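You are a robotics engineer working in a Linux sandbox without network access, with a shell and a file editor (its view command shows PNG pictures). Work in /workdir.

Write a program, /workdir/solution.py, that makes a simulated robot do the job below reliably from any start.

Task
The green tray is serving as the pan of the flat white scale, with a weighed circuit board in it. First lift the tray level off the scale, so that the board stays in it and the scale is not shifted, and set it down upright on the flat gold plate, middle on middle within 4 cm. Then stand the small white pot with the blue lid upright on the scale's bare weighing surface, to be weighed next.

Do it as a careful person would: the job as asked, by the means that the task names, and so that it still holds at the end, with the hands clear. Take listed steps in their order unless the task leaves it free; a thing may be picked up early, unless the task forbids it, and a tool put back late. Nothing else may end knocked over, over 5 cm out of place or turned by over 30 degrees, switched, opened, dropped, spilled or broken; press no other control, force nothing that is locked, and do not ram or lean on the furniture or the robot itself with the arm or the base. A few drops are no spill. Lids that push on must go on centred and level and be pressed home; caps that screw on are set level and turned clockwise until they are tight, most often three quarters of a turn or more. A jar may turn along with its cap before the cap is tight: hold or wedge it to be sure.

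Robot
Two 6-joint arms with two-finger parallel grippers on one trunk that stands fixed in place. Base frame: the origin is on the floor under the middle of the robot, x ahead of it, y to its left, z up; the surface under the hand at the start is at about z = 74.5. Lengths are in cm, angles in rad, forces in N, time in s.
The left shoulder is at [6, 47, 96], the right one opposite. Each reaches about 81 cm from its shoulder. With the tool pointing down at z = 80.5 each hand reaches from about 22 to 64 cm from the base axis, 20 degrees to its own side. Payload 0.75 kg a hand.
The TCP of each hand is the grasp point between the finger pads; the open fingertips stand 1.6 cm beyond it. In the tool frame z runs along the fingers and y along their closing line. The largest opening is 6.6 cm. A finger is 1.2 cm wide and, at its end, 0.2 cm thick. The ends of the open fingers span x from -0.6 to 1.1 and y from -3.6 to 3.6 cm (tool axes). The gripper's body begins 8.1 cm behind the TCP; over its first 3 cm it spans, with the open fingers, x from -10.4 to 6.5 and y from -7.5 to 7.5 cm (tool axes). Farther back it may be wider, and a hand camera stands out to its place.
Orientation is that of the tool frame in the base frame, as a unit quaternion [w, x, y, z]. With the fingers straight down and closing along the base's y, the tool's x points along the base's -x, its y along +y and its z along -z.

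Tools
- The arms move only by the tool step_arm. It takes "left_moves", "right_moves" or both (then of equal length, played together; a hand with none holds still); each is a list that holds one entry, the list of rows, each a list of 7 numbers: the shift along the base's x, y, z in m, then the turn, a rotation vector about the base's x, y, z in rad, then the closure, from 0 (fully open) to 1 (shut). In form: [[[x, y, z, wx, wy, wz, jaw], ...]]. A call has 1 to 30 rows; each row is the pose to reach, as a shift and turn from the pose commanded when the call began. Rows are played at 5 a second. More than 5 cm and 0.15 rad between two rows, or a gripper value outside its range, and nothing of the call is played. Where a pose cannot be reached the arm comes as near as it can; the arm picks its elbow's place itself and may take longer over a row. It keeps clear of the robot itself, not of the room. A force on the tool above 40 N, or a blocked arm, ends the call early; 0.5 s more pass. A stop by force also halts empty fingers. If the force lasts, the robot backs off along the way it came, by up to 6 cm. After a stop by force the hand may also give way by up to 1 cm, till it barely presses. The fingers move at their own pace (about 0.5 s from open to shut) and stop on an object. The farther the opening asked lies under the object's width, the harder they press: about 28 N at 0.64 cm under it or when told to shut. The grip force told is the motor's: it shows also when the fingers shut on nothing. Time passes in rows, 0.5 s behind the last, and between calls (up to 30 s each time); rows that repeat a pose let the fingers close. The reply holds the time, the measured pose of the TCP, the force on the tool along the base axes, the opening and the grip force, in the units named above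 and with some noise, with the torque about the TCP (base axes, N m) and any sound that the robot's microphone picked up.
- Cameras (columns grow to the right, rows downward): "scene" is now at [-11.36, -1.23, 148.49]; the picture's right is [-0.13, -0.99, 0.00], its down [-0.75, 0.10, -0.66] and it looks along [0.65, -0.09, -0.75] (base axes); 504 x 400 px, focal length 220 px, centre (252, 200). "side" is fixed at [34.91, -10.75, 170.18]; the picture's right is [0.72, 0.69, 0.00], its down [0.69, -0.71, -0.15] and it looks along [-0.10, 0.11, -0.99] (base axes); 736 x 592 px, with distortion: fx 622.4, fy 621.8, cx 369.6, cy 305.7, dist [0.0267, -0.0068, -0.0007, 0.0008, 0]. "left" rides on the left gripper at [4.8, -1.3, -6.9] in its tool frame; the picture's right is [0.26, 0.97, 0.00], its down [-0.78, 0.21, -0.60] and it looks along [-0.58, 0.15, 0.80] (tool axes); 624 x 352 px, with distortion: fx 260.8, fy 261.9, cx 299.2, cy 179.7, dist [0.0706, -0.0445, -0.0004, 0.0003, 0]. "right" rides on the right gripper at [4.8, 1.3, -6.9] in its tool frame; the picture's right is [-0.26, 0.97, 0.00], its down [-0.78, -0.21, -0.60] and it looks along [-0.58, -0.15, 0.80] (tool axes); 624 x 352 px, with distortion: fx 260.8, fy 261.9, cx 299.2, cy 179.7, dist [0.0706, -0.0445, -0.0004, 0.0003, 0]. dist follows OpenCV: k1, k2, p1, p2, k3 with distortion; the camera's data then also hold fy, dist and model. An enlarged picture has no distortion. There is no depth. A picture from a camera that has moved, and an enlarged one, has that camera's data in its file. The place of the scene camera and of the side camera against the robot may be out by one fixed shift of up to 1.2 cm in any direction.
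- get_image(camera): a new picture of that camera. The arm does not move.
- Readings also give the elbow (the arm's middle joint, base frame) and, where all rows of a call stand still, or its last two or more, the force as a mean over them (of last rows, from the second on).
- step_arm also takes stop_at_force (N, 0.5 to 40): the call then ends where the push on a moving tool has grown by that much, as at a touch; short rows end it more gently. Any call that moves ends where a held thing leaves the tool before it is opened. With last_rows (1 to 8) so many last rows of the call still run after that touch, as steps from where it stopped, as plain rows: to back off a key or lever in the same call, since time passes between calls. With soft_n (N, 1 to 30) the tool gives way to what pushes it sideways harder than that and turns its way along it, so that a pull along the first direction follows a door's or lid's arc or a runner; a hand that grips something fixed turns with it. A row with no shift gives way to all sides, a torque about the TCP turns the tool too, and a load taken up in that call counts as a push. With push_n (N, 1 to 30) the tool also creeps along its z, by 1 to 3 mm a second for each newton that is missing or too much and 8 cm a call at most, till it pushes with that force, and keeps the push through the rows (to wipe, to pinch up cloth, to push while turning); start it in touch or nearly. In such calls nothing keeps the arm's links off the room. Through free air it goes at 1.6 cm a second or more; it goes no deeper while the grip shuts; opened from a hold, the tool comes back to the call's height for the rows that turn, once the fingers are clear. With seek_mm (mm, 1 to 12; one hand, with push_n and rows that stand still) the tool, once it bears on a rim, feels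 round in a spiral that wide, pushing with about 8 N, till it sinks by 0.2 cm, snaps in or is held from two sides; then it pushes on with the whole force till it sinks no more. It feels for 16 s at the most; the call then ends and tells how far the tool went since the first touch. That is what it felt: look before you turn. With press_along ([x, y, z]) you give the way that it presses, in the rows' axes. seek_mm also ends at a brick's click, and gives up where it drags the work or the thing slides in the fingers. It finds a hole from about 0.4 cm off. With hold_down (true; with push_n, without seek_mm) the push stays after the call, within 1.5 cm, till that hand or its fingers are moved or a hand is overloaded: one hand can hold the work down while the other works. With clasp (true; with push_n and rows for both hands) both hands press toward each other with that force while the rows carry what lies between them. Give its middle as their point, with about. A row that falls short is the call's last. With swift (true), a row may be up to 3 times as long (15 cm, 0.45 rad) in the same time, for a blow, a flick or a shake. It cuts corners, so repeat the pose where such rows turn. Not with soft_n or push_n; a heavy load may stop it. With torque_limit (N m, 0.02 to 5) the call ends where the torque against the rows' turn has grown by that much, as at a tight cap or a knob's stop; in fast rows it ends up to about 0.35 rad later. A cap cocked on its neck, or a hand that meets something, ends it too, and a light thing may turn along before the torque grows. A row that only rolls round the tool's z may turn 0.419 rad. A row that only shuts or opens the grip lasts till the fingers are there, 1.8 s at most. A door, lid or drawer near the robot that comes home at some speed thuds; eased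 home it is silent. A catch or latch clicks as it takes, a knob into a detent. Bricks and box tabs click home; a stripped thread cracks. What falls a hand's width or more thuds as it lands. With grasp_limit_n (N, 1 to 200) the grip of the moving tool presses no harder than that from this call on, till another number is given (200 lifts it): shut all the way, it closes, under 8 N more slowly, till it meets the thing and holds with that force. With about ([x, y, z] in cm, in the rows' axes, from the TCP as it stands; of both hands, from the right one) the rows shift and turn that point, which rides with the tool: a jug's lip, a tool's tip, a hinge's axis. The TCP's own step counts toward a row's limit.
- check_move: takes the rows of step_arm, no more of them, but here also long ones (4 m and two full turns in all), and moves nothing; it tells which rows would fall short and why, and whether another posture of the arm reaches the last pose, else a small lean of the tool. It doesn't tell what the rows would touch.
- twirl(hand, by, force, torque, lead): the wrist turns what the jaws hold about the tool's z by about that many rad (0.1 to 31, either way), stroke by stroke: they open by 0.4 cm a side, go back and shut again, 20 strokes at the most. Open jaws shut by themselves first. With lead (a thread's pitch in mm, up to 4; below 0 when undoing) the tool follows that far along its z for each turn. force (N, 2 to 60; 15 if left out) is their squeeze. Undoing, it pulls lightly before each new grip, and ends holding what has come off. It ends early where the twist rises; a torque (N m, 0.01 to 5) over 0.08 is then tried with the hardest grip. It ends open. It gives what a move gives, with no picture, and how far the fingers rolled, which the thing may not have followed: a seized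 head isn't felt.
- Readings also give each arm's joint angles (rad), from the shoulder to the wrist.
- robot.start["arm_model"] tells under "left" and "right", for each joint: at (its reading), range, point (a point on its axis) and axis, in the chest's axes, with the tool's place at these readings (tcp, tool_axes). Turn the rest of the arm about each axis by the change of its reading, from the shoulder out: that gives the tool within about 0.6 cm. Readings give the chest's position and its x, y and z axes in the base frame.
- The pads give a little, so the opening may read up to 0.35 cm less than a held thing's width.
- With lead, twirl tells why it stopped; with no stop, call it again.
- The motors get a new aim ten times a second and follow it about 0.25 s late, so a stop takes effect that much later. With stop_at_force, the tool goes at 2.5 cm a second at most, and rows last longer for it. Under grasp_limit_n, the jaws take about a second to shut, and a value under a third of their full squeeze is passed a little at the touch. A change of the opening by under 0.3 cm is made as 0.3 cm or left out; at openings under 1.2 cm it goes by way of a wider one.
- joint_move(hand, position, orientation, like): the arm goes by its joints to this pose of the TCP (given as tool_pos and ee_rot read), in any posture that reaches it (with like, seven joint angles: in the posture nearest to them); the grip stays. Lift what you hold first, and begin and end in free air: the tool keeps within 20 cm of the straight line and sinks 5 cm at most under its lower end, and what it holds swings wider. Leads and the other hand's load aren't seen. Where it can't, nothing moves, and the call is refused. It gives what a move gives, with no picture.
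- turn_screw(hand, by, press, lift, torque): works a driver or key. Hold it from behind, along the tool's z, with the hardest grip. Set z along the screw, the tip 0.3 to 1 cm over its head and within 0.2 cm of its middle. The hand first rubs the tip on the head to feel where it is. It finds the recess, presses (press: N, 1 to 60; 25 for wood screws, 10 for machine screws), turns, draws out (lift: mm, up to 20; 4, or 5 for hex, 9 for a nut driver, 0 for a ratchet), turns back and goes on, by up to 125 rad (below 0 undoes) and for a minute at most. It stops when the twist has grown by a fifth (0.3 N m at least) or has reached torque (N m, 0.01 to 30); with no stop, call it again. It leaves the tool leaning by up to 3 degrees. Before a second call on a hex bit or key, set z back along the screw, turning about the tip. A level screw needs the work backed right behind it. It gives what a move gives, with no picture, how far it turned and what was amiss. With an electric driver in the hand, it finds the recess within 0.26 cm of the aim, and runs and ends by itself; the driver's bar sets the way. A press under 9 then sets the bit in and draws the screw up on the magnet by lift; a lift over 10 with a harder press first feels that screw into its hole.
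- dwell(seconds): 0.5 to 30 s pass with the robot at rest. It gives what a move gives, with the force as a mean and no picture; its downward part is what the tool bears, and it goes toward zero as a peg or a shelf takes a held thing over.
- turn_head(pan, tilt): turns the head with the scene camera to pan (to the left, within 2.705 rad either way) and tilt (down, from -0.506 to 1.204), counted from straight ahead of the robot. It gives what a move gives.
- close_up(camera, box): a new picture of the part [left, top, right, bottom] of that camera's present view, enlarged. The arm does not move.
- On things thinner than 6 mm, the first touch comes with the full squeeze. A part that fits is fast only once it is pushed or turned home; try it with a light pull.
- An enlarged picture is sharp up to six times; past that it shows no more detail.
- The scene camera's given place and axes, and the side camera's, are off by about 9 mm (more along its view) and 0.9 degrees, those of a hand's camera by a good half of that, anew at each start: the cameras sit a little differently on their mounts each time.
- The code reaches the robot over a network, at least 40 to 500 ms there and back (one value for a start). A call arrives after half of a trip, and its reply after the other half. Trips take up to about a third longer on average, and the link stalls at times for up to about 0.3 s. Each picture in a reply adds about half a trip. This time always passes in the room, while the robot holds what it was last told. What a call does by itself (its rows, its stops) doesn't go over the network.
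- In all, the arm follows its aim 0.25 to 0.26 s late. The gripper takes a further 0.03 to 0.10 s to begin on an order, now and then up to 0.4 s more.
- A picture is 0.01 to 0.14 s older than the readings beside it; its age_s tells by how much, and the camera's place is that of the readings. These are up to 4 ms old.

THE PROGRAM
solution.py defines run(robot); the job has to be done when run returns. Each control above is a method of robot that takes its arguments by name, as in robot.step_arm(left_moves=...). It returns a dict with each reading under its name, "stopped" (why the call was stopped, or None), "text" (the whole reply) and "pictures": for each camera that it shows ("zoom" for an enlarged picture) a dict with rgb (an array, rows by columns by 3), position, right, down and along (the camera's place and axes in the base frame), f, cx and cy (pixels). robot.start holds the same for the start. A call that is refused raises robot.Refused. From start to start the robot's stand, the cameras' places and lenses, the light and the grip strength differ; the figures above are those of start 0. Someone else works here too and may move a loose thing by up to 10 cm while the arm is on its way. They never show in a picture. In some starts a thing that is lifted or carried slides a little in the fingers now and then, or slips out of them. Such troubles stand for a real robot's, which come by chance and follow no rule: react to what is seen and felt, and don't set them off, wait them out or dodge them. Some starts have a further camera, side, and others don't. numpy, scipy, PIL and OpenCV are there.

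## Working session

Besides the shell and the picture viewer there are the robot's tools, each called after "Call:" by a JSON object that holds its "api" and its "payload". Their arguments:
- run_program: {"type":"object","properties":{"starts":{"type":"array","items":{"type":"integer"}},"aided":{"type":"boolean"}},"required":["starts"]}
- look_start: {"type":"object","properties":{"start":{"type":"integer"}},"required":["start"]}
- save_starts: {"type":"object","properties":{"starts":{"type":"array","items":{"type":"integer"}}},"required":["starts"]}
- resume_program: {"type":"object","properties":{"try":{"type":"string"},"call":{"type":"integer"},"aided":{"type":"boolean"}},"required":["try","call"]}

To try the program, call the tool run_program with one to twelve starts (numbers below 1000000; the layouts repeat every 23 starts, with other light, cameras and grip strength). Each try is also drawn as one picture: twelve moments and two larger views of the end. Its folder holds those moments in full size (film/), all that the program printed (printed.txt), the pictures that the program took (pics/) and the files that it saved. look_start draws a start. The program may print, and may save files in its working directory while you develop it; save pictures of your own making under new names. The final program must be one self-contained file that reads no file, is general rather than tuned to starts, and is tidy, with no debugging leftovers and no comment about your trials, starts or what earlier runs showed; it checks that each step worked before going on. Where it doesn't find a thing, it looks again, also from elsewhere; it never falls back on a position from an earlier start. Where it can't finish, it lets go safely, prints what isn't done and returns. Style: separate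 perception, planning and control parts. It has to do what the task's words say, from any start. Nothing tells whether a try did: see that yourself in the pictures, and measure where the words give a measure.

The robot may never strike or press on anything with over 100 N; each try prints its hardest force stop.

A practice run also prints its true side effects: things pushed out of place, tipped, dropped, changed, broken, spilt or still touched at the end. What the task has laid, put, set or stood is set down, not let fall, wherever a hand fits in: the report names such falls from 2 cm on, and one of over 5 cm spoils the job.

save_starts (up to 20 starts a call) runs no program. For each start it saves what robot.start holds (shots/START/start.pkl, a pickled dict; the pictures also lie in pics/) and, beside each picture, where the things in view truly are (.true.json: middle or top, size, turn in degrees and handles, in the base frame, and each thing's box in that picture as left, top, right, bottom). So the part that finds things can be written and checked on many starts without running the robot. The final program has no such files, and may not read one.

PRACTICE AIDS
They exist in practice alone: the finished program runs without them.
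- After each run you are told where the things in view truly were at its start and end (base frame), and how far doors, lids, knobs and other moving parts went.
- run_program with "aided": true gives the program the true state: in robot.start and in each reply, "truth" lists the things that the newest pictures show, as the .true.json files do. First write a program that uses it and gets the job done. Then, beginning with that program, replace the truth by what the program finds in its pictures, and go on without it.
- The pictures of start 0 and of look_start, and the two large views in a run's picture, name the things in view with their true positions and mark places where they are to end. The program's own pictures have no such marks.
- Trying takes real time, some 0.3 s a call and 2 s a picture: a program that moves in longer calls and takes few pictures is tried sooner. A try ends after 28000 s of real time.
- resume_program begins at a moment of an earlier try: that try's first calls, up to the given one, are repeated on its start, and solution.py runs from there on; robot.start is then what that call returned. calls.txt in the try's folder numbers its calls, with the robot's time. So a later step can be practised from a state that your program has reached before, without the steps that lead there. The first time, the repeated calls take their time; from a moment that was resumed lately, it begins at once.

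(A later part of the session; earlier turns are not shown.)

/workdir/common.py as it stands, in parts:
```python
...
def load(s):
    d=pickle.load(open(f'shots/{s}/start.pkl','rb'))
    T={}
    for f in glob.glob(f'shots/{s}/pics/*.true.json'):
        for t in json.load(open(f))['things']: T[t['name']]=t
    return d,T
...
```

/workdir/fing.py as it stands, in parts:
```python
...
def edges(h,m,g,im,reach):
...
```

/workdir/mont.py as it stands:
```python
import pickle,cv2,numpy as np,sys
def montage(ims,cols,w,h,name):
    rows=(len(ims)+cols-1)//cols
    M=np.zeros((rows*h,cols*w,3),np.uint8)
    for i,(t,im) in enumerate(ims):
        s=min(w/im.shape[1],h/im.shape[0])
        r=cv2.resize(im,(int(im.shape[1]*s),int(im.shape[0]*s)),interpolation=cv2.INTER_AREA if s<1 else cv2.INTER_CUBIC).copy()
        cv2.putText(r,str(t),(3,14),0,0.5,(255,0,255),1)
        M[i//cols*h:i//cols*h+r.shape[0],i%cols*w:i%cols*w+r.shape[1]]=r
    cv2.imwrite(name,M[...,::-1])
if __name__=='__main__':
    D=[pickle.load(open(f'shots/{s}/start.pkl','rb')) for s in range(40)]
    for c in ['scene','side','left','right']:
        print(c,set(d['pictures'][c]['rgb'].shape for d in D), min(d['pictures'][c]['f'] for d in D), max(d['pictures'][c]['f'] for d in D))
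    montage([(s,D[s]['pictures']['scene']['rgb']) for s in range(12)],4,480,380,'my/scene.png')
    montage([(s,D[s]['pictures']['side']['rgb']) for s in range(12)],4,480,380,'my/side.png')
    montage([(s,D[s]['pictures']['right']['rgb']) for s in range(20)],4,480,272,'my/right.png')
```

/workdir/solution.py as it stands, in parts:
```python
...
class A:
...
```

View /workdir/my/b.png

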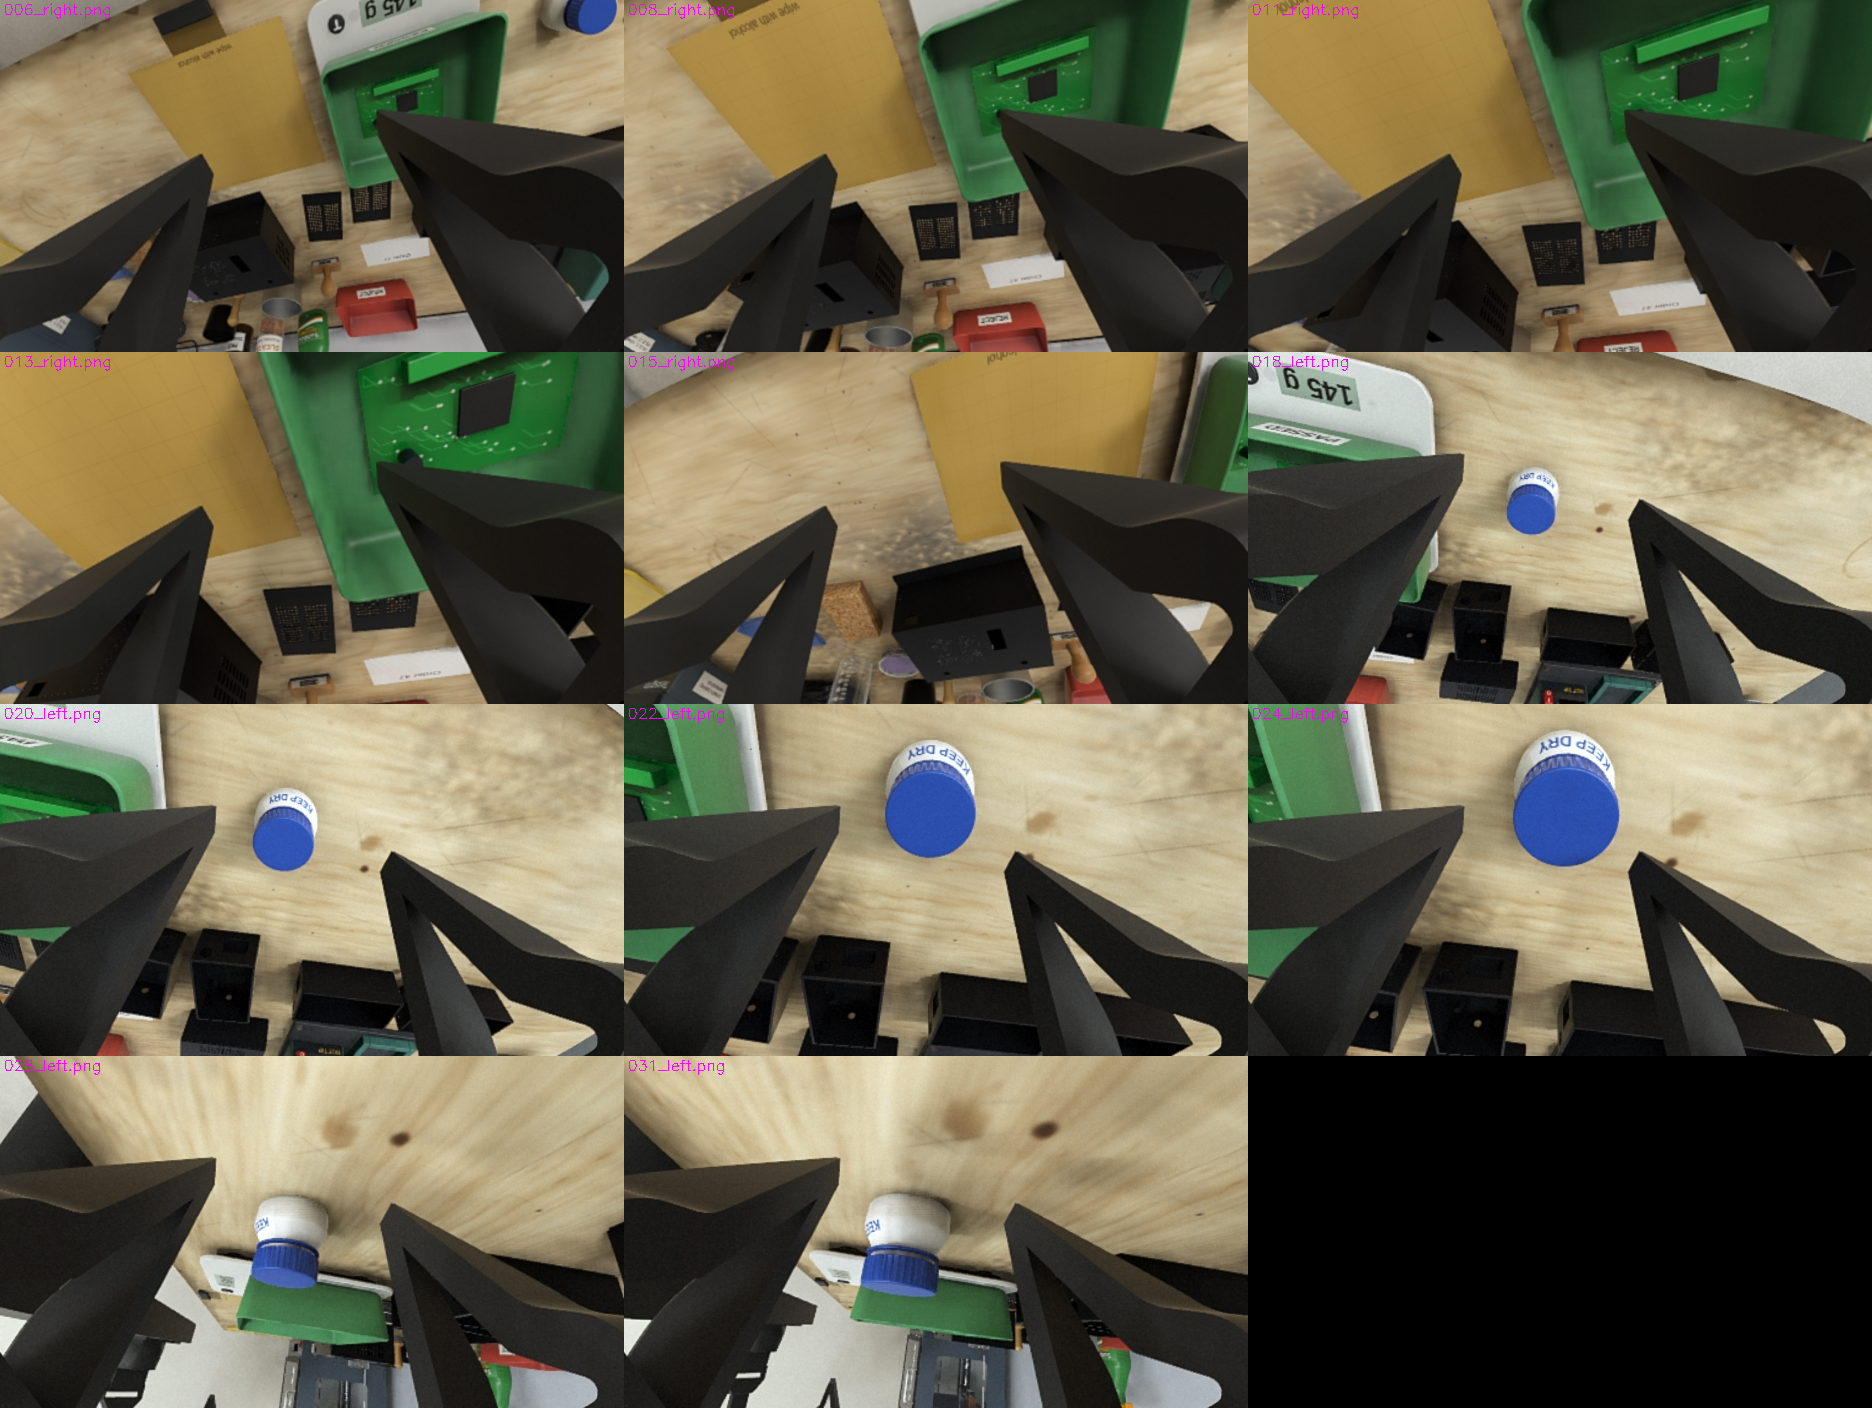

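```bash
cd /workdir; mkdir -p src; cat > src/a_head.py <<'E'
"""Move the green tray from the scale to the gold plate, then stand the pot on the scale.

Lengths are in cm, angles in rad, forces in N. A pose is a 4 x 4 matrix. The origin of each
thing is the middle of its underside, with z up.
"""
from dataclasses import dataclass
from typing import Callable

import cv2
import numpy as np
from scipy.ndimage import map_coordinates, uniform_filter1d
from scipy.spatial.transform import Rotation

# ----------------------------------------------------------------------------------------
# Geometry
# ----------------------------------------------------------------------------------------

UP = np.array([0.0, 0.0, 1.0])


def make_pose(position=(0, 0, 0), turn=(0, 0, 0)):
    pose = np.eye(4)
    pose[:3, :3] = Rotation.from_rotvec(np.array(turn, float)).as_matrix()
    pose[:3, 3] = position
    return pose


def inverse(pose):
    return np.linalg.inv(pose)


def transform(pose, points):
    return np.asarray(points, float) @ pose[:3, :3].T + pose[:3, 3]


def shifted(pose, shift):
    return make_pose(shift) @ pose


def difference(start, end):
    """Shift and turn, in base axes, that lead from one pose to another."""
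    turn = Rotation.from_matrix(end[:3, :3] @ start[:3, :3].T).as_rotvec()
    return end[:3, 3] - start[:3, 3], turn


def stepped(pose, shift, turn):
    """The pose after a shift, and a turn about its own origin, both in base axes."""
    moved = make_pose(turn=turn) @ pose
    moved[:3, 3] = pose[:3, 3] + shift
    return moved


def yaw_of(pose):
    return np.arctan2(pose[1, 0] - pose[0, 1], pose[0, 0] + pose[1, 1])


def tilt_of(pose):
    return np.arccos(np.clip(pose[2, 2], -1, 1))


def level_pose(position, yaw=0.0):
    return make_pose(position, yaw * UP)


def flat_distance(a, b):
    return np.linalg.norm(a[:2] - b[:2])


def ring(length, width, radius, z):
    """Points round a level rectangle with rounded corners."""
    quarters = []
    for quarter, (sx, sy) in enumerate([(1, 1), (-1, 1), (-1, -1), (1, -1)]):
        angle = (quarter + np.linspace(0, 1, 13)) * np.pi / 2
        quarters.append(np.c_[sx * (length / 2 - radius) + radius * np.cos(angle),
                              sy * (width / 2 - radius) + radius * np.sin(angle),
                              np.full(len(angle), z)])
    return np.vstack(quarters)


E
cat > src/b_fit.py <<'E'
# ----------------------------------------------------------------------------------------
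# Perception: pictures, colours and the shapes of the things
# ----------------------------------------------------------------------------------------

class View:
    """A picture with its lens and its camera's pose in a chosen frame."""

    def __init__(self, picture, pose=None):
        self.rgb = cv2.GaussianBlur(np.asarray(picture["rgb"], np.float32), (0, 0), 0.7)
        self.size = np.array(self.rgb.shape[1::-1])
        self.focal = np.array([picture["f"], picture.get("fy", picture["f"])])
        self.centre = np.array([picture["cx"], picture["cy"]]) - 0.5
        self.dist = np.asarray(picture.get("dist", np.zeros(5)), float)
        self.pose = camera_pose(picture) if pose is None else pose
        self.light = self.rgb.max(axis=2)
        logs = np.log(self.rgb + 6)
        self.red = logs[..., 0] - logs[..., 1]
        self.blue = logs[..., 2] - logs[..., 1]

    def project(self, points):
        """Pixels of points, and whether each lies in the picture."""
        local = transform(inverse(self.pose), points)
        depth = np.maximum(local[..., 2], 1e-3)
        x, y = np.clip(local[..., 0] / depth, -9, 9), np.clip(local[..., 1] / depth, -9, 9)
        k1, k2, p1, p2, k3 = self.dist
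        r2 = x * x + y * y
        bent = np.minimum(r2, 2.3)  # the lens polynomial holds only within the picture
        gain = 1 + bent * (k1 + bent * (k2 + bent * k3))
        pixels = np.stack([x * gain + 2 * p1 * x * y + p2 * (r2 + 2 * x * x),
                           y * gain + 2 * p2 * x * y + p1 * (r2 + 2 * y * y)], axis=-1)
        pixels = pixels * self.focal + self.centre
        return pixels, np.all((pixels > 3) & (pixels < self.size - 4), axis=-1)


def camera_pose(picture):
    axes = np.column_stack([picture["right"], picture["down"], picture["along"]])
    return make_pose(picture["position"], Rotation.from_matrix(axes).as_rotvec())


def sample(layer, pixels):
    return map_coordinates(layer, [pixels[..., 1], pixels[..., 0]], order=1, mode="nearest")


def ramp(values, low, high):
    return np.clip((values - low) / (high - low), 0, 1)


def greenness(view):
    return ramp(-view.red, 0.1, 0.3) * ramp(-view.blue, 0.08, 0.2) * ramp(view.light, 10, 25)


def goldness(view):
    return ramp(-view.blue, 0.33, 0.62) * ramp(view.red, -0.05, 0.08) * ramp(view.light, 25, 50)


def blueness(view):
    return ramp(view.blue, 0.15, 0.45) * ramp(view.light, 25, 50)


def whiteness(view):
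    bright = np.percentile(view.light, 95)
    tint = np.maximum(np.abs(view.red - view.blue), np.abs(view.red))
    return ramp(-tint, -0.22, -0.1) * ramp(view.light, 0.45 * bright, 0.65 * bright)


def darkness(view):
    return ramp(-view.light, -110, -50) * (1 - greenness(view))


@dataclass(eq=False)
class Shape:
    """A thing of one colour whose outline is that of the convex hull of its points."""
    name: str
    points: np.ndarray
    colour: Callable
    spacing: float

    def outline(self, pose, eye):
        """Points of the outline as seen from an eye above it, and the way it runs there."""
        rays = transform(pose, self.points) - eye
        flat = rays[:, :2] / np.maximum(-rays[:, 2:], 0.05)
        hull = self.points[cv2.convexHull(np.float32(1000 * flat), returnPoints=False)[:, 0]]
        return walk(np.vstack([hull, hull[:1]]), self.spacing)


def walk(path, spacing):
    """Evenly spaced points along a path of straight pieces, and its direction at each."""
    pieces = np.diff(path, axis=0)
    lengths = np.linalg.norm(pieces, axis=1) + 1e-9
    ends = np.cumsum(lengths)
    marks = np.arange(spacing / 2, ends[-1], spacing)
    piece = np.searchsorted(ends, marks)
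    directions = pieces[piece] / lengths[piece, None]
    return path[piece + 1] - (ends[piece] - marks)[:, None] * directions, directions


#SHAPES

# ----------------------------------------------------------------------------------------
# Perception: fitting a shape's outline to the edges in a picture
# ----------------------------------------------------------------------------------------

@dataclass
class Fit:
    pose: np.ndarray
    support: float  # share of the outline in view that lies on an edge of the right colour


def outline_in(view, shape, pose):
    """The outline's points that are in view, their pixels and their outward normals."""
    points, directions = shape.outline(pose, view.pose[:3, 3])
    pixels, seen = view.project(transform(pose, points))
    along = view.project(transform(pose, points + 0.01 * directions))[0] - pixels
    along /= np.linalg.norm(along, axis=1, keepdims=True) + 1e-12
    return points[seen], pixels[seen], np.c_[-along[:, 1], along[:, 0]][seen]


def find_edges(view, colour, pixels, normals, reach):
    """How far along each normal the colour ends, and whether it does so within reach."""
    offsets = np.arange(-reach - 6, reach + 6.1, 0.5)
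    lines = pixels[:, None] + offsets[:, None] * normals[:, None]
    inside = uniform_filter1d(sample(colour, lines), 5, axis=1)
    fall = np.roll(inside, 5, axis=1) - np.roll(inside, -5, axis=1)
    fall *= np.abs(offsets) <= reach
    rough = np.argmax(fall * (1 - 0.4 * np.abs(offsets) / reach), axis=1)
    rgb = np.stack([sample(view.rgb[..., c], lines) for c in range(3)], axis=-1)
    rows = np.arange(len(pixels))
    contrast = rgb[rows, rough + 5] - rgb[rows, rough - 5]
    change = np.einsum("nkc,nc->nk", np.gradient(rgb, axis=1), contrast)
    change *= np.abs(offsets - offsets[rough, None]) <= 3
    weight = np.maximum(change - 0.5 * change.max(axis=1, keepdims=True), 0) + 1e-9
    return weight @ offsets / weight.sum(axis=1), fall[rows, rough] > 0.3


def fit_outline(view, shape, guess, shift_doubt, turn_doubt, reach):
    """The pose near a guess at which the shape's outline lies best on the picture's edges.

    The doubts say how far the guess may be off along and about the frame's axes; reach is
    how many pixels from the guessed outline an edge is looked for at first.
    """
    colour = shape.colour(view)
    doubt = np.r_[np.broadcast_to(shift_doubt, 3), np.broadcast_to(turn_doubt, 3)]
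    stiffness = np.diag(1 / doubt ** 2)
    change, support = np.zeros(6), 0.0

    def posed(values):
        return stepped(guess, values[:3], values[3:])

    for span in np.ceil(np.r_[np.geomspace(reach, 3, 7), 3]):
        points, pixels, normals = outline_in(view, shape, posed(change))
        if len(points) < 12:
            return Fit(guess, 0.0)
        offsets, found = find_edges(view, colour, pixels, normals, span)

        def misses(values):
            moved = view.project(transform(posed(values), points))[0]
            return np.sum((moved - pixels) * normals, axis=1) - offsets

        for slack in np.array([0.6, 0.4, 0.3]) * span:
            miss = misses(change)
            slopes = np.column_stack([(misses(change + step) - miss) / 1e-4
                                      for step in 1e-4 * np.eye(6)])
            weighed = slopes.T * (found / (1 + (miss / slack) ** 2) ** 2 / (2 * slack) ** 2)
            change -= np.linalg.solve(weighed @ slopes + stiffness,
                                      weighed @ miss + stiffness @ change)
        support = np.mean(found & (np.abs(misses(change)) < 1.5))
    return Fit(posed(change), float(support))


E
cat > geo.py <<'E'
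exec(open('src/a_head.py').read());exec(open('src/b_fit.py').read())
import pickle,glob,sys
from mont import montage
np.set_printoptions(precision=3,suppress=True,linewidth=220)
L={int(f.split('start')[1].split('/')[0]):pickle.load(open(f,'rb')) for f in sorted(glob.glob('runs/004_*/log.pkl'))}
def draw(v,sh,pose):
    im=cv2.resize(v.rgb.astype(np.uint8),None,fx=1,fy=1)
    for u in outline_in(v,sh,pose)[1]: im[int(u[1]+.5),int(u[0]+.5)]=(255,0,0)
    return im
def truth(l,n):
    return np.array([t for t in l[0][1]['truth'] if t['name']==n][0]['centre'])
def bundle(mk,g,items,doubt,turn,names):
    views=[View(list(p['pictures'].values())[0]) for p,_ in items];poses=[q for _,q in items]
    g=np.array(g,float)
    for it in range(4):
        sh=mk(g);F=[fit_outline(v,sh,p,doubt,turn,45 if it==0 else 6) for v,p in zip(views,poses)];poses=[f.pose for f in F]
        H=np.eye(len(g))*4;b=np.zeros(len(g));rr=[]
        for v,f in zip(views,F):
            if f.support<.4: continue
            P,u,n=outline_in(v,sh,f.pose);o,ok=find_edges(v,sh.colour(v),u,n,3)
            J=[((v.project(transform(stepped(f.pose,e[:3],e[3:]),P))[0]-u)*n).sum(1)/1e-4 for e in 1e-4*np.eye(6)]
            for e in np.eye(len(g)):
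                s2=mk(g+.03*e);s2.spacing=.01;u2=v.project(transform(f.pose,s2.outline(f.pose,v.pose[:3,3])[0]))[0]
                k=np.argmin(((u[:,None]-u2[None])**2).sum(2),1);J.append(((u2[k]-u)*n).sum(1)/.03)
            J=np.array(J).T;w=ok/(1+o**2)**2;A=J.T@(J*w[:,None]);A[:6,:6]+=np.diag([.01]*3+[30]*3);c=J.T@(w*o);rr+=list(o[ok])
            K=A[6:,:6]@np.linalg.inv(A[:6,:6]);H+=A[6:,6:]-K@A[:6,6:];b+=c[6:]-K@c[:6]
        g+=np.linalg.solve(H,b);print(g,np.median(np.abs(rr)))
    for nm,f,(_,q) in zip(names,F,items):
        d=difference(q,f.pose);print(nm,round(f.support,2),d[0].round(2),np.degrees(d[1]).round(1))
    return [(n,draw(v,sh,p)) for n,v,p in zip(names,views,poses)]
if __name__=='__main__':
  ims=[]
  mk=lambda g:Shape('t',np.vstack([ring(g[0],17,g[1],5-g[5]),ring(g[0]-.2,16.8,g[1]-.1,5),ring(g[0]-g[2],17-g[2],g[1]-g[2]/2,g[4]),ring(g[0]-g[3],17-g[3],max(.1,g[1]-g[3]/2),0)]),greenness,.3)
  ix=[(s,i) for s in L for i in (0,1,4,5,6)]
  r=bundle(mk,[16,1.4,.6,1.4,.5,.1],[(L[s][i][1],level_pose(truth(L[s],'green parts tray')-2.5*UP)) for s,i in ix],2,.08,ix)
  montage(r[:6],3,624,400,'my/a.png')
E
time python3 geo.py; python3 -c "
import cv2,numpy as np,glob
o=[]
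for s in (1,3,5):
  a=cv2.imread(sorted(glob.glob(f'runs/004_start{s}/pics/*_left.png'))[-1])[110:270,200:360][::-1,::-1];o.append(cv2.resize(a,None,fx=3,fy=3,interpolation=cv2.INTER_CUBIC))
cv2.imwrite('my/b.png',np.hstack(o))"
```

```text
[15.96   1.302  0.755  1.44   0.357  0.05 ] 0.2228035509060694
[15.902  1.214  0.887  1.428  0.221  0.035] 0.21588725797503672
[15.877  1.145  1.008  1.415  0.023  0.132] 0.21389147161659997
[15.838  1.1    1.103  1.442 -0.063  0.163] 0.20670248341697695
(1, 0) 0.93 [1.48 0.62 0.21] [1.3 0.1 0.5]
(1, 1) 0.85 [1.28 0.6  0.41] [1.2 0.7 0.5]
(1, 4) 0.66 [-0.23  0.96 -0.34] [3.4 0.9 2.9]
(1, 5) 0.74 [-0.3   0.45 -0.04] [ 2.3 -0.3  2.6]
(1, 6) 0.61 [-0.54  0.11  0.18] [ 0.5 -0.6  2.7]
(2, 0) 0.88 [ 1.37  0.07 -1.24] [ 0.2 -1.  -0.1]
(2, 1) 0.93 [ 1.04  0.09 -0.83] [0.5 0.  0.2]
(2, 4) 0.69 [ 0.91  1.34 -0.19] [5.7 3.7 2.4]
(2, 5) 0.73 [0.38 0.85 0.3 ] [ 3.4 -0.4  0.7]
(2, 6) 0.65 [0.02 0.51 0.55] [ 1.3 -0.8  0.5]
(3, 0) 0.98 [-0.55 -1.08 -0.68] [ 0.3  0.3 -0.6]
(3, 1) 0.95 [-1.06 -1.03 -0.09] [ 0.6  1.6 -0.3]
(3, 4) 0.75 [-0.86 -1.69 -0.39] [ 0.4  7.  -3.8]
(3, 5) 0.68 [-0.34 -1.22  0.11] [ 2.6  4.  -3.9]
(3, 6) 0.65 [-0.42 -1.06  0.67] [ 0.4  2.6 -4.1]
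(4, 0) 0.98 [ 1.6  -0.49  0.44] [ 1.1 -0.  -0.1]
(4, 1) 0.9 [ 1.32 -0.49  0.74] [1.3 0.9 0.2]
(4, 4) 0.69 [ 1.01  1.11 -0.55] [1.4 3.1 1.9]
(4, 5) 0.74 [ 0.1   0.79 -0.17] [ 0.2 -2.1  1.6]
(4, 6) 0.65 [-0.73  0.62  0.32] [-0.7 -0.5  1.4]
(5, 0) 0.98 [-1.25 -0.33  0.8 ] [-0.7  0.5 -0.1]
(5, 1) 0.94 [-1.69 -0.27  1.34] [-0.4  1.8  0.4]
(5, 4) 0.67 [ 1.01  0.06 -0.05] [0.2 5.  0.9]
(5, 5) 0.74 [0.21 0.17 0.26] [ 1.6 -2.6  1.2]
(5, 6) 0.61 [-0.38  0.03  0.41] [-1.  -0.8  0.8]
(8, 0) 0.98 [0.87 0.9  2.18] [ 0.1 -1.7  0.2]
(8, 1) 0.95 [0.62 0.93 2.45] [ 0.4 -0.7  0.6]
(8, 4) 0.68 [ 0.24  0.81 -1.34] [2.7 5.6 2.9]
(8, 5) 0.77 [-0.04  0.48 -0.82] [2.  0.1 2. ]
(8, 6) 0.6 [-0.45  0.14 -0.3 ] [0.6 0.4 1.7]
real	0m26.876s
user	0m26.888s
sys	0m0.148s
```

View /workdir/my/b.png

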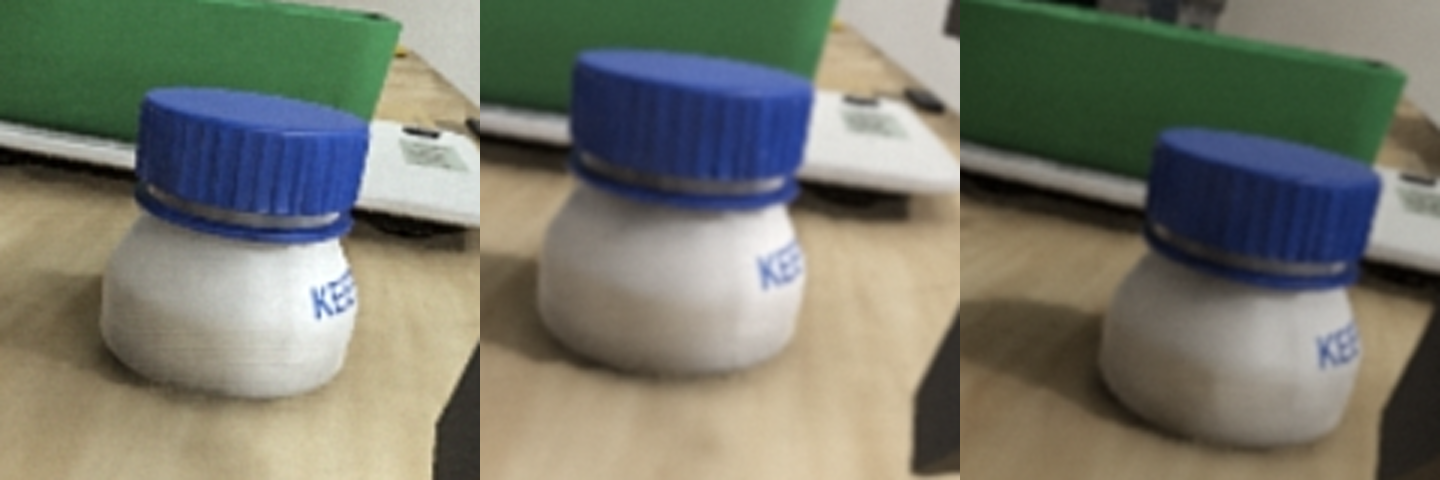

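```bash
cd /workdir; cat > geo2.py <<'E'
from geo import *
def joint(mk,g,items,names,groups,doubt=2,turn=.08,its=5,first=45):
    views=[View(list(p['pictures'].values())[0]) for p,_ in items];N=len(views)
    g=np.array(g,float);sh=mk(g);poses=[fit_outline(v,sh,q,doubt,turn,first).pose for v,(_,q) in zip(views,items)];bias=0;G=len(g)+1
    for it in range(its):
        sh=mk(g);H=np.zeros((G+6*N,)*2);b=np.zeros(G+6*N);H[:G,:G]=np.eye(G)*20;rr=[]
        for i,(v,p) in enumerate(zip(views,poses)):
            P,u,n=outline_in(v,sh,p);o,ok=find_edges(v,sh.colour(v),u,n,4);o=o-bias
            J=[]
            for e in np.eye(len(g)):
                s2=mk(g+.03*e);s2.spacing=.04;u2=v.project(transform(p,s2.outline(p,v.pose[:3,3])[0]))[0]
                k=np.argmin(((u[:,None]-u2[None])**2).sum(2),1);J.append(((u2[k]-u)*n).sum(1)/.03)
            J+=[np.ones(len(u))]+[((v.project(transform(stepped(p,e[:3],e[3:]),P))[0]-u)*n).sum(1)/1e-4 for e in 1e-4*np.eye(6)]
            J=np.array(J).T;w=ok/(1+o**2)**2;ix=np.r_[0:G,G+6*i:G+6*i+6];H[np.ix_(ix,ix)]+=J.T@(J*w[:,None]);b[ix]+=J.T@(w*o);rr+=list(o[ok])
            d=np.concatenate(difference(items[i][1],p));k=1/np.array([1.,1,1]+[.01 if groups[i][1]=='s' else .06]*3)**2
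            H[ix[G:],ix[G:]]+=k;b[ix[G:]]-=k*d
            if i and groups[i]==groups[i-1]:
                d=np.concatenate(difference(poses[i-1],p));k=1/np.array([.03]*3+[.002]*3 if groups[i][1]=='s' else [1]*3+[.007]*3)**2
                a,c=ix[G:],ix[G:]-6;H[a,a]+=k;H[c,c]+=k;H[a,c]-=k;H[c,a]-=k;b[a]-=k*d;b[c]+=k*d
        dx=np.linalg.solve(H,b);g+=dx[:G-1];bias+=dx[G-1];poses=[stepped(p,e[:3],e[3:]) for p,e in zip(poses,dx[G:].reshape(-1,6))]
        print(g,round(bias,2),np.median(np.abs(rr)).round(3))
    sh=mk(g)
    for nm,v,p,(_,q) in zip(names,views,poses,items):
        f=fit_outline(v,sh,q,doubt,turn,first);d=difference(q,f.pose);e=difference(p,f.pose);print(nm,round(f.support,2),d[0].round(2),np.degrees(d[1]).round(1),'   vs joint',e[0].round(2),np.degrees(e[1]).round(1))
    return [(n,draw(v,sh,p)) for n,v,p in zip(names,views,poses)]
if __name__=='__main__':
  mk=lambda g:Shape('t',np.vstack([ring(g[0],17,g[1],5),ring(g[0]-g[2],17-g[4],g[3],0)]),greenness,.3)
  ix=[(s,i) for s in L for i in (0,1,4,5,6)]
  r=joint(mk,[16,1.2,1.2,1.,1.2],[(L[s][i][1],level_pose(truth(L[s],'green parts tray')-2.5*UP)) for s,i in ix],ix,[(s,'s' if i<4 else 'h') for s,i in ix])
  montage([(a,b[:260,280:600] if a[1]>3 else b) for a,b in (r[1],r[2],r[22],r[21])],2,800,640,'my/a.png')
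E
time python3 geo2.py
```

```text
[15.894  1.208  1.335  0.932  1.229] -0.35 0.215
[15.9    1.183  1.4    0.888  1.251] -0.3 0.294
[15.946  1.169  1.511  0.861  1.266] -0.27 0.281
[15.97   1.155  1.564  0.829  1.28 ] -0.24 0.267
[15.981  1.14   1.587  0.814  1.278] -0.23 0.259
(1, 0) 0.95 [1.32 0.62 0.18] [ 1.2 -0.6  0.5]    vs joint [ 0.23  0.07 -0.27] [ 0.3 -0.5  0.1]
(1, 1) 0.81 [1.17 0.6  0.33] [1.2 0.  0.5]    vs joint [ 0.09  0.04 -0.12] [0.2 0.1 0.2]
(1, 4) 0.67 [-0.45  0.88 -0.35] [2.4 0.5 2.7]    vs joint [ 0.04  0.07 -0.11] [0.8 0.2 0.2]
(1, 5) 0.73 [-0.45  0.4  -0.08] [1.5 0.4 2.8]    vs joint [ 0.14  0.05 -0.1 ] [0.4 0.4 0.1]
(1, 6) 0.61 [-0.57  0.13  0.12] [ 0.7 -0.2  2.6]    vs joint [-0.08 -0.01  0.02] [-0.3 -0.1  0. ]
(2, 0) 0.88 [ 1.16  0.03 -1.2 ] [-0.2 -1.7 -0.2]    vs joint [ 0.5  -0.02 -0.66] [-0.6 -1.4 -0.4]
(2, 1) 0.98 [ 0.72  0.1  -0.64] [ 0.5 -0.2  0.2]    vs joint [ 0.07  0.02 -0.1 ] [0.1 0.1 0.1]
(2, 4) 0.67 [ 0.74  1.27 -0.22] [4.7 2.7 1.9]    vs joint [ 0.1   0.33 -0.58] [3.1 2.4 0.9]
(2, 5) 0.76 [0.12 0.77 0.3 ] [2.  0.4 0.8]    vs joint [ 0.04  0.03 -0.06] [ 0.2 -0.   0. ]
(2, 6) 0.65 [-0.06  0.51  0.47] [ 1.2 -0.6  0.5]    vs joint [-0.13 -0.02 -0.01] [-0.5 -0.9  0. ]
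(3, 0) 0.98 [-0.68 -1.09 -0.73] [ 0.2 -0.4 -0.7]    vs joint [ 0.49 -0.01 -0.58] [-0.3 -1.  -0.3]
(3, 1) 0.95 [-1.15 -1.04 -0.19] [ 0.5  0.9 -0.3]    vs joint [ 0.03  0.01 -0.05] [0.  0.2 0. ]
(3, 4) 0.76 [-1.04 -1.64 -0.41] [ 0.7  5.3 -3.5]    vs joint [ 0.    0.02 -0.05] [-0.   0.2  0.2]
(3, 5) 0.74 [-0.54 -1.22  0.07] [ 2.2  3.  -3.9]    vs joint [ 0.09  0.1  -0.09] [ 1.4 -1.8 -0.1]
(3, 6) 0.66 [-0.53 -1.03  0.5 ] [ 0.7  0.4 -3.8]    vs joint [-0.23  0.03 -0.11] [-0.  -4.2  0.5]
(4, 0) 0.98 [ 1.45 -0.49  0.41] [ 1.  -0.7 -0.2]    vs joint [ 0.3   0.05 -0.35] [ 0.1 -0.6 -0. ]
(4, 1) 0.98 [ 1.2  -0.48  0.68] [ 1.1  0.2 -0.1]    vs joint [ 0.05  0.02 -0.07] [0.2 0.2 0.1]
(4, 4) 0.7 [ 0.81  1.07 -0.56] [1.1 2.1 1.8]    vs joint [ 0.16  0.15 -0.2 ] [1.5 0.7 0.5]
(4, 5) 0.72 [ 0.07  0.78 -0.3 ] [ 0.2 -1.9  1.5]    vs joint [ 0.27  0.13 -0.28] [ 1.5 -2.5  0.2]
(4, 6) 0.64 [-0.36  0.63 -0.11] [-0.4 -0.3  1.4]    vs joint [ 0.11  0.07 -0.13] [ 0.7 -0.9  0.1]
(5, 0) 0.97 [-1.37 -0.35  0.73] [-0.9 -0.4 -0.1]    vs joint [ 0.39 -0.03 -0.49] [-0.5 -0.9 -0.3]
(5, 1) 0.95 [-1.78 -0.28  1.22] [-0.5  1.   0.3]    vs joint [-0.    0.   -0.01] [-0.   0.3  0. ]
(5, 4) 0.68 [ 0.89  0.12 -0.12] [0.9 3.1 1. ]    vs joint [-0.17  0.13  0.34] [1.2 2.9 0.2]
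(5, 5) 0.71 [0.03 0.08 0.22] [ 0.2 -1.2  1.1]    vs joint [ 0.13  0.08 -0.15] [ 0.9 -1.1  0.2]
(5, 6) 0.61 [-0.35  0.05  0.3 ] [-0.6 -0.5  0.8]    vs joint [ 0.    0.02 -0.04] [ 0.1 -0.4  0. ]
(8, 0) 0.98 [0.71 0.88 2.16] [-0.2 -2.4  0.2]    vs joint [ 0.38 -0.   -0.45] [-0.3 -1.2 -0.2]
(8, 1) 0.95 [0.49 0.94 2.39] [ 0.4 -1.6  0.6]    vs joint [ 0.17  0.03 -0.22] [ 0.3 -0.3  0.2]
(8, 4) 0.69 [ 0.14  0.92 -1.39] [4.  1.7 2.7]    vs joint [ 0.12  0.29 -0.5 ] [3.4 0.8 0.3]
(8, 5) 0.75 [-0.27  0.4  -0.82] [0.8 0.7 2.1]    vs joint [ 0.05  0.04 -0.09] [ 0.3 -0.4 -0.1]
(8, 6) 0.61 [-0.25  0.11 -0.71] [ 0.4 -0.6  1.8]    vs joint [ 0.17 -0.02 -0.32] [-0.2 -1.7  0.1]
real	0m10.234s
user	0m10.135s
sys	0m0.204s
```

```bash
cd /workdir; cat > geo3.py <<'E'
from geo import *
def resdraw(v,sh,p,S=3,mag=10):
    P,u,n=outline_in(v,sh,p);o,ok=find_edges(v,sh.colour(v),u,n,4)
    im=cv2.resize(v.rgb.astype(np.uint8),None,fx=S,fy=S,interpolation=cv2.INTER_CUBIC)
    for a,b,c,k in zip(u,n,o,ok):
        a=(a+.5)*S-.5
        cv2.line(im,tuple(np.round(a).astype(int)),tuple(np.round(a+b*c*S*mag*k).astype(int)),(255,0,0) if k else (0,0,255),1)
    lo=np.maximum(u.min(0)-25,0).astype(int)*S;hi=(u.max(0)+25).astype(int)*S
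    return im[lo[1]:hi[1],lo[0]:hi[0]]
if __name__=='__main__':
  sh=Shape('t',np.vstack([ring(16,17,1.14,5),ring(14.5,15.6,.8,0)]),greenness,.3)
  ims=[]
  for s,i in [(1,1),(8,1),(8,4),(4,5),(5,4),(3,5)]:
    v=View(list(L[s][i][1]['pictures'].values())[0]);f=fit_outline(v,sh,level_pose(truth(L[s],'green parts tray')-2.5*UP),2,.08,45)
    ims.append(((s,i),resdraw(v,sh,f.pose)))
  montage(ims,3,630,600,'my/a.png')
E
python3 geo3.py
```

```text
(no output)
```

View /workdir/my/a.png

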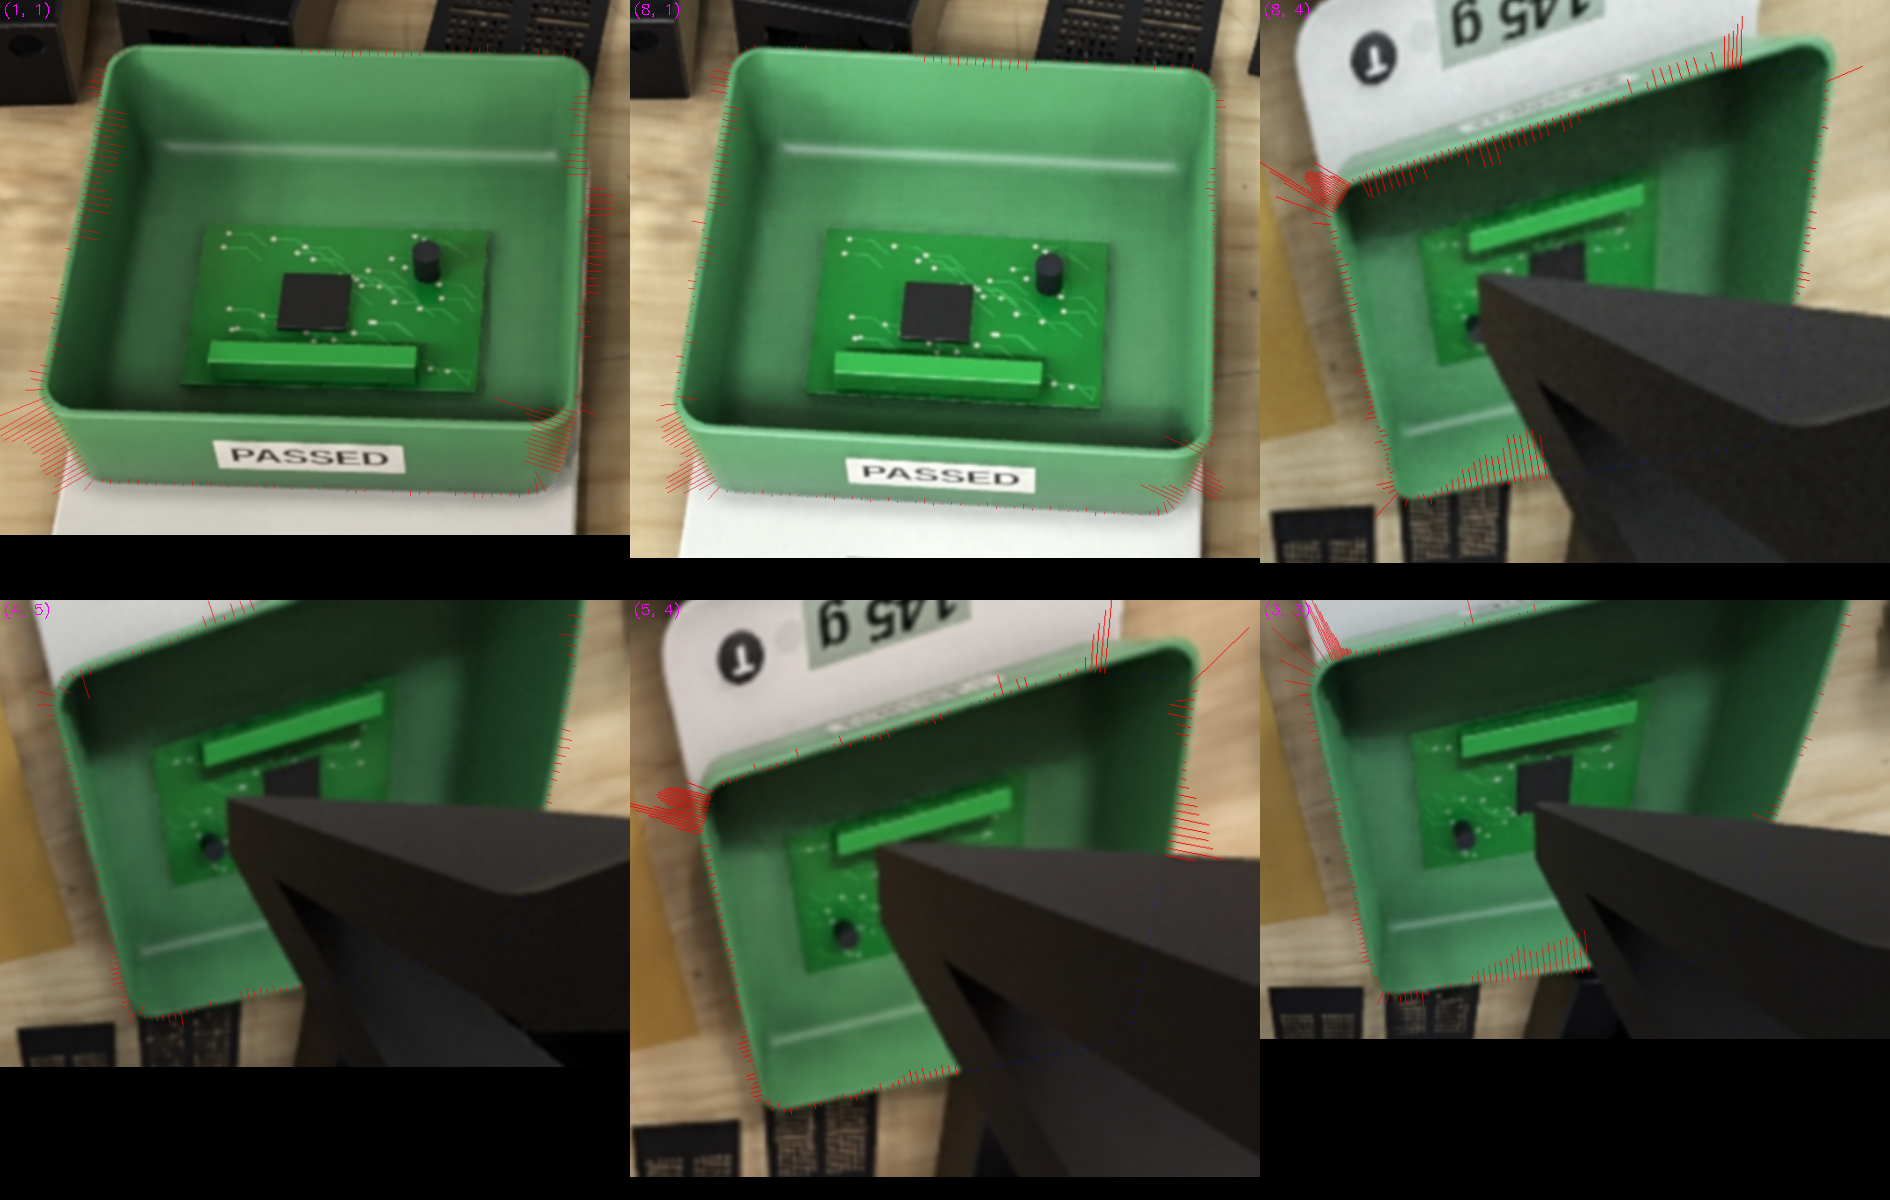

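```bash
cd /workdir; python3 - <<'E'
s=open('src/b_fit.py').read()
s=s.replace("""rgb[rows, rough - 5]
""","""rgb[rows, rough - 5]
    contrast -= 0.95 * contrast.mean(axis=1, keepdims=True)  # hue places an edge better than shade
""")
open('src/b_fit.py','w').write(s)
E
cat > geo4.py <<'E'
from geo2 import *
from geo3 import resdraw
def mk(g):
    r,t,f,e=g
    rs=[ring(16-2*e,17-2*e,r,5)]
    for a in np.radians([0,25,50,90]):
        i=t+f*(1-np.cos(a)); rs.append(ring(16-2*i,17-2*i,max(.05,r-f*(1-np.cos(a))),f*(1-np.sin(a))))
    return Shape('t',np.vstack(rs),greenness,.3)
ix=[(s,i) for s in L for i in (0,1,4,5,6)]
r=joint(mk,[1.2,.4,.7,.02],[(L[s][i][1],level_pose(truth(L[s],'green parts tray')-2.5*UP)) for s,i in ix],ix,[(s,'s' if i<4 else 'h') for s,i in ix],its=10)
E
python3 geo4.py
```

```text
[ 1.195  0.445  0.896 -0.009] -0.11 0.121
[ 1.199  0.45   0.833 -0.026] -0.11 0.123
[ 1.199  0.463  0.808 -0.025] -0.11 0.12
[ 1.193  0.481  0.79  -0.017] -0.1 0.117
[ 1.193  0.493  0.789 -0.009] -0.09 0.117
[ 1.192  0.495  0.779 -0.011] -0.09 0.117
[ 1.196  0.482  0.765 -0.029] -0.09 0.117
[ 1.197  0.477  0.755 -0.036] -0.09 0.116
[ 1.199  0.473  0.748 -0.042] -0.09 0.115
[ 1.199  0.473  0.743 -0.043] -0.09 0.115
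(1, 0) 0.97 [ 1.45  0.67 -0.01] [ 0.7 -0.8  0. ]    vs joint [ 0.13  0.04 -0.14] [ 0.3 -0.4  0.1]
(1, 1) 0.94 [1.34 0.67 0.08] [ 0.4 -0.3 -0.1]    vs joint [ 0.03  0.01 -0.04] [ 0.  0. -0.]
(1, 4) 0.69 [-0.25  1.02 -0.49] [3.9 1.  3. ]    vs joint [ 0.05  0.17 -0.25] [ 2.2 -0.1 -0. ]
(1, 5) 0.76 [-0.6   0.39 -0.02] [0.9 1.  3. ]    vs joint [-0.01 -0.01  0.01] [-0.3  0.   0. ]
(1, 6) 0.61 [-0.45  0.2   0.04] [1.4 0.4 3.1]    vs joint [ 0.04  0.01 -0.07] [ 0.2 -0.5  0.1]
(2, 0) 0.92 [ 1.01  0.12 -1.04] [ 0.6 -0.7  0.2]    vs joint [ 0.17  0.03 -0.22] [ 0.1 -0.4  0. ]
(2, 1) 0.95 [ 0.85  0.12 -0.85] [ 0.4 -0.2  0.2]    vs joint [ 0.02  0.01 -0.03] [0. 0. 0.]
(2, 4) 0.69 [ 0.44  1.2  -0.06] [4.  1.2 1.2]    vs joint [-0.35  0.19 -0.35] [2.2 0.8 0.1]
(2, 5) 0.72 [0.08 0.8  0.29] [2.  0.4 0.9]    vs joint [ 0.02  0.02 -0.03] [0.1 0.1 0. ]
(2, 6) 0.66 [-0.04  0.54  0.42] [ 1.3 -0.4  0.8]    vs joint [-0.11 -0.03  0.  ] [-0.4 -0.7  0. ]
(3, 0) 1.0 [-0.86 -1.02 -0.56] [ 0.6  0.1 -0.4]    vs joint [ 0.11  0.02 -0.13] [ 0.1 -0.2  0. ]
(3, 1) 0.97 [-0.97 -1.03 -0.45] [ 0.5  0.5 -0.4]    vs joint [ 0.01  0.   -0.02] [0.  0.1 0. ]
(3, 4) 0.7 [-0.8  -1.51 -0.6 ] [ 2.3  5.5 -3.4]    vs joint [-0.02  0.03 -0.07] [0.5 1.  0.3]
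(3, 5) 0.7 [-0.7  -1.25  0.14] [ 0.8  4.6 -3.7]    vs joint [ 0.11 -0.01 -0.06] [-0.1  0.8  0.1]
(3, 6) 0.65 [-0.49 -0.99  0.43] [ 0.8  0.5 -3.6]    vs joint [-0.18  0.01 -0.08] [-0.  -3.2  0.4]
(4, 0) 1.0 [ 1.38 -0.46  0.44] [ 1.1 -0.5 -0.1]    vs joint [ 0.14  0.03 -0.16] [ 0.2 -0.4  0.1]
(4, 1) 0.99 [ 1.26 -0.47  0.55] [ 1.   0.1 -0.2]    vs joint [ 0.02  0.01 -0.04] [0.1 0.1 0. ]
(4, 4) 0.67 [ 0.26  1.02 -0.19] [ 0.4 -1.7  1.7]    vs joint [ 0.04  0.04 -0.06] [ 0.3 -0.   0. ]
(4, 5) 0.74 [-0.13  0.74 -0.2 ] [-0.8 -1.1  1.7]    vs joint [-0.06 -0.04  0.04] [-0.6  0.6  0. ]
(4, 6) 0.63 [-0.4   0.66 -0.11] [-0.3 -0.3  1.7]    vs joint [-0.12  0.01  0.18] [-0.1  1.4 -0.1]
(5, 0) 1.0 [-1.53 -0.26  0.89] [-0.4  0.4  0.2]    vs joint [ 0.1   0.01 -0.13] [ 0.1 -0.2  0. ]
(5, 1) 0.94 [-1.63 -0.28  1.  ] [-0.5  0.7  0.2]    vs joint [ 0.   -0.   -0.01] [-0.1  0.1 -0. ]
(5, 4) 0.66 [0.65 0.2  0.02] [1.6 0.4 0.9]    vs joint [ 0.02  0.06 -0.07] [0.7 0.4 0.2]
(5, 5) 0.74 [-0.15  0.04  0.3 ] [-0.5 -0.9  1. ]    vs joint [-0. -0. -0.] [-0.2 -0.1  0. ]
(5, 6) 0.61 [-0.31  0.08  0.23] [-0.4 -0.3  1.2]    vs joint [-0.01  0.    0.03] [-0.1  0.6 -0. ]
(8, 0) 1.0 [0.65 0.98 2.19] [ 0.5 -1.7  0.7]    vs joint [ 0.2   0.03 -0.24] [ 0.2 -0.7  0.1]
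(8, 1) 0.99 [0.46 0.95 2.39] [ 0.3 -1.   0.6]    vs joint [ 0.02  0.   -0.03] [ 0. -0.  0.]
(8, 4) 0.69 [-0.14  0.86 -1.28] [3.2 1.3 2.3]    vs joint [ 0.04  0.15 -0.25] [1.9 0.5 0.2]
(8, 5) 0.78 [-0.41  0.4  -0.77] [0.5 0.5 2.1]    vs joint [-0.01 -0.01 -0.  ] [-0.2 -0.   0. ]
(8, 6) 0.6 [-0.22  0.14 -0.78] [ 0.4 -0.3  2.1]    vs joint [ 0.09 -0.03 -0.18] [-0.3 -0.8  0.1]
```

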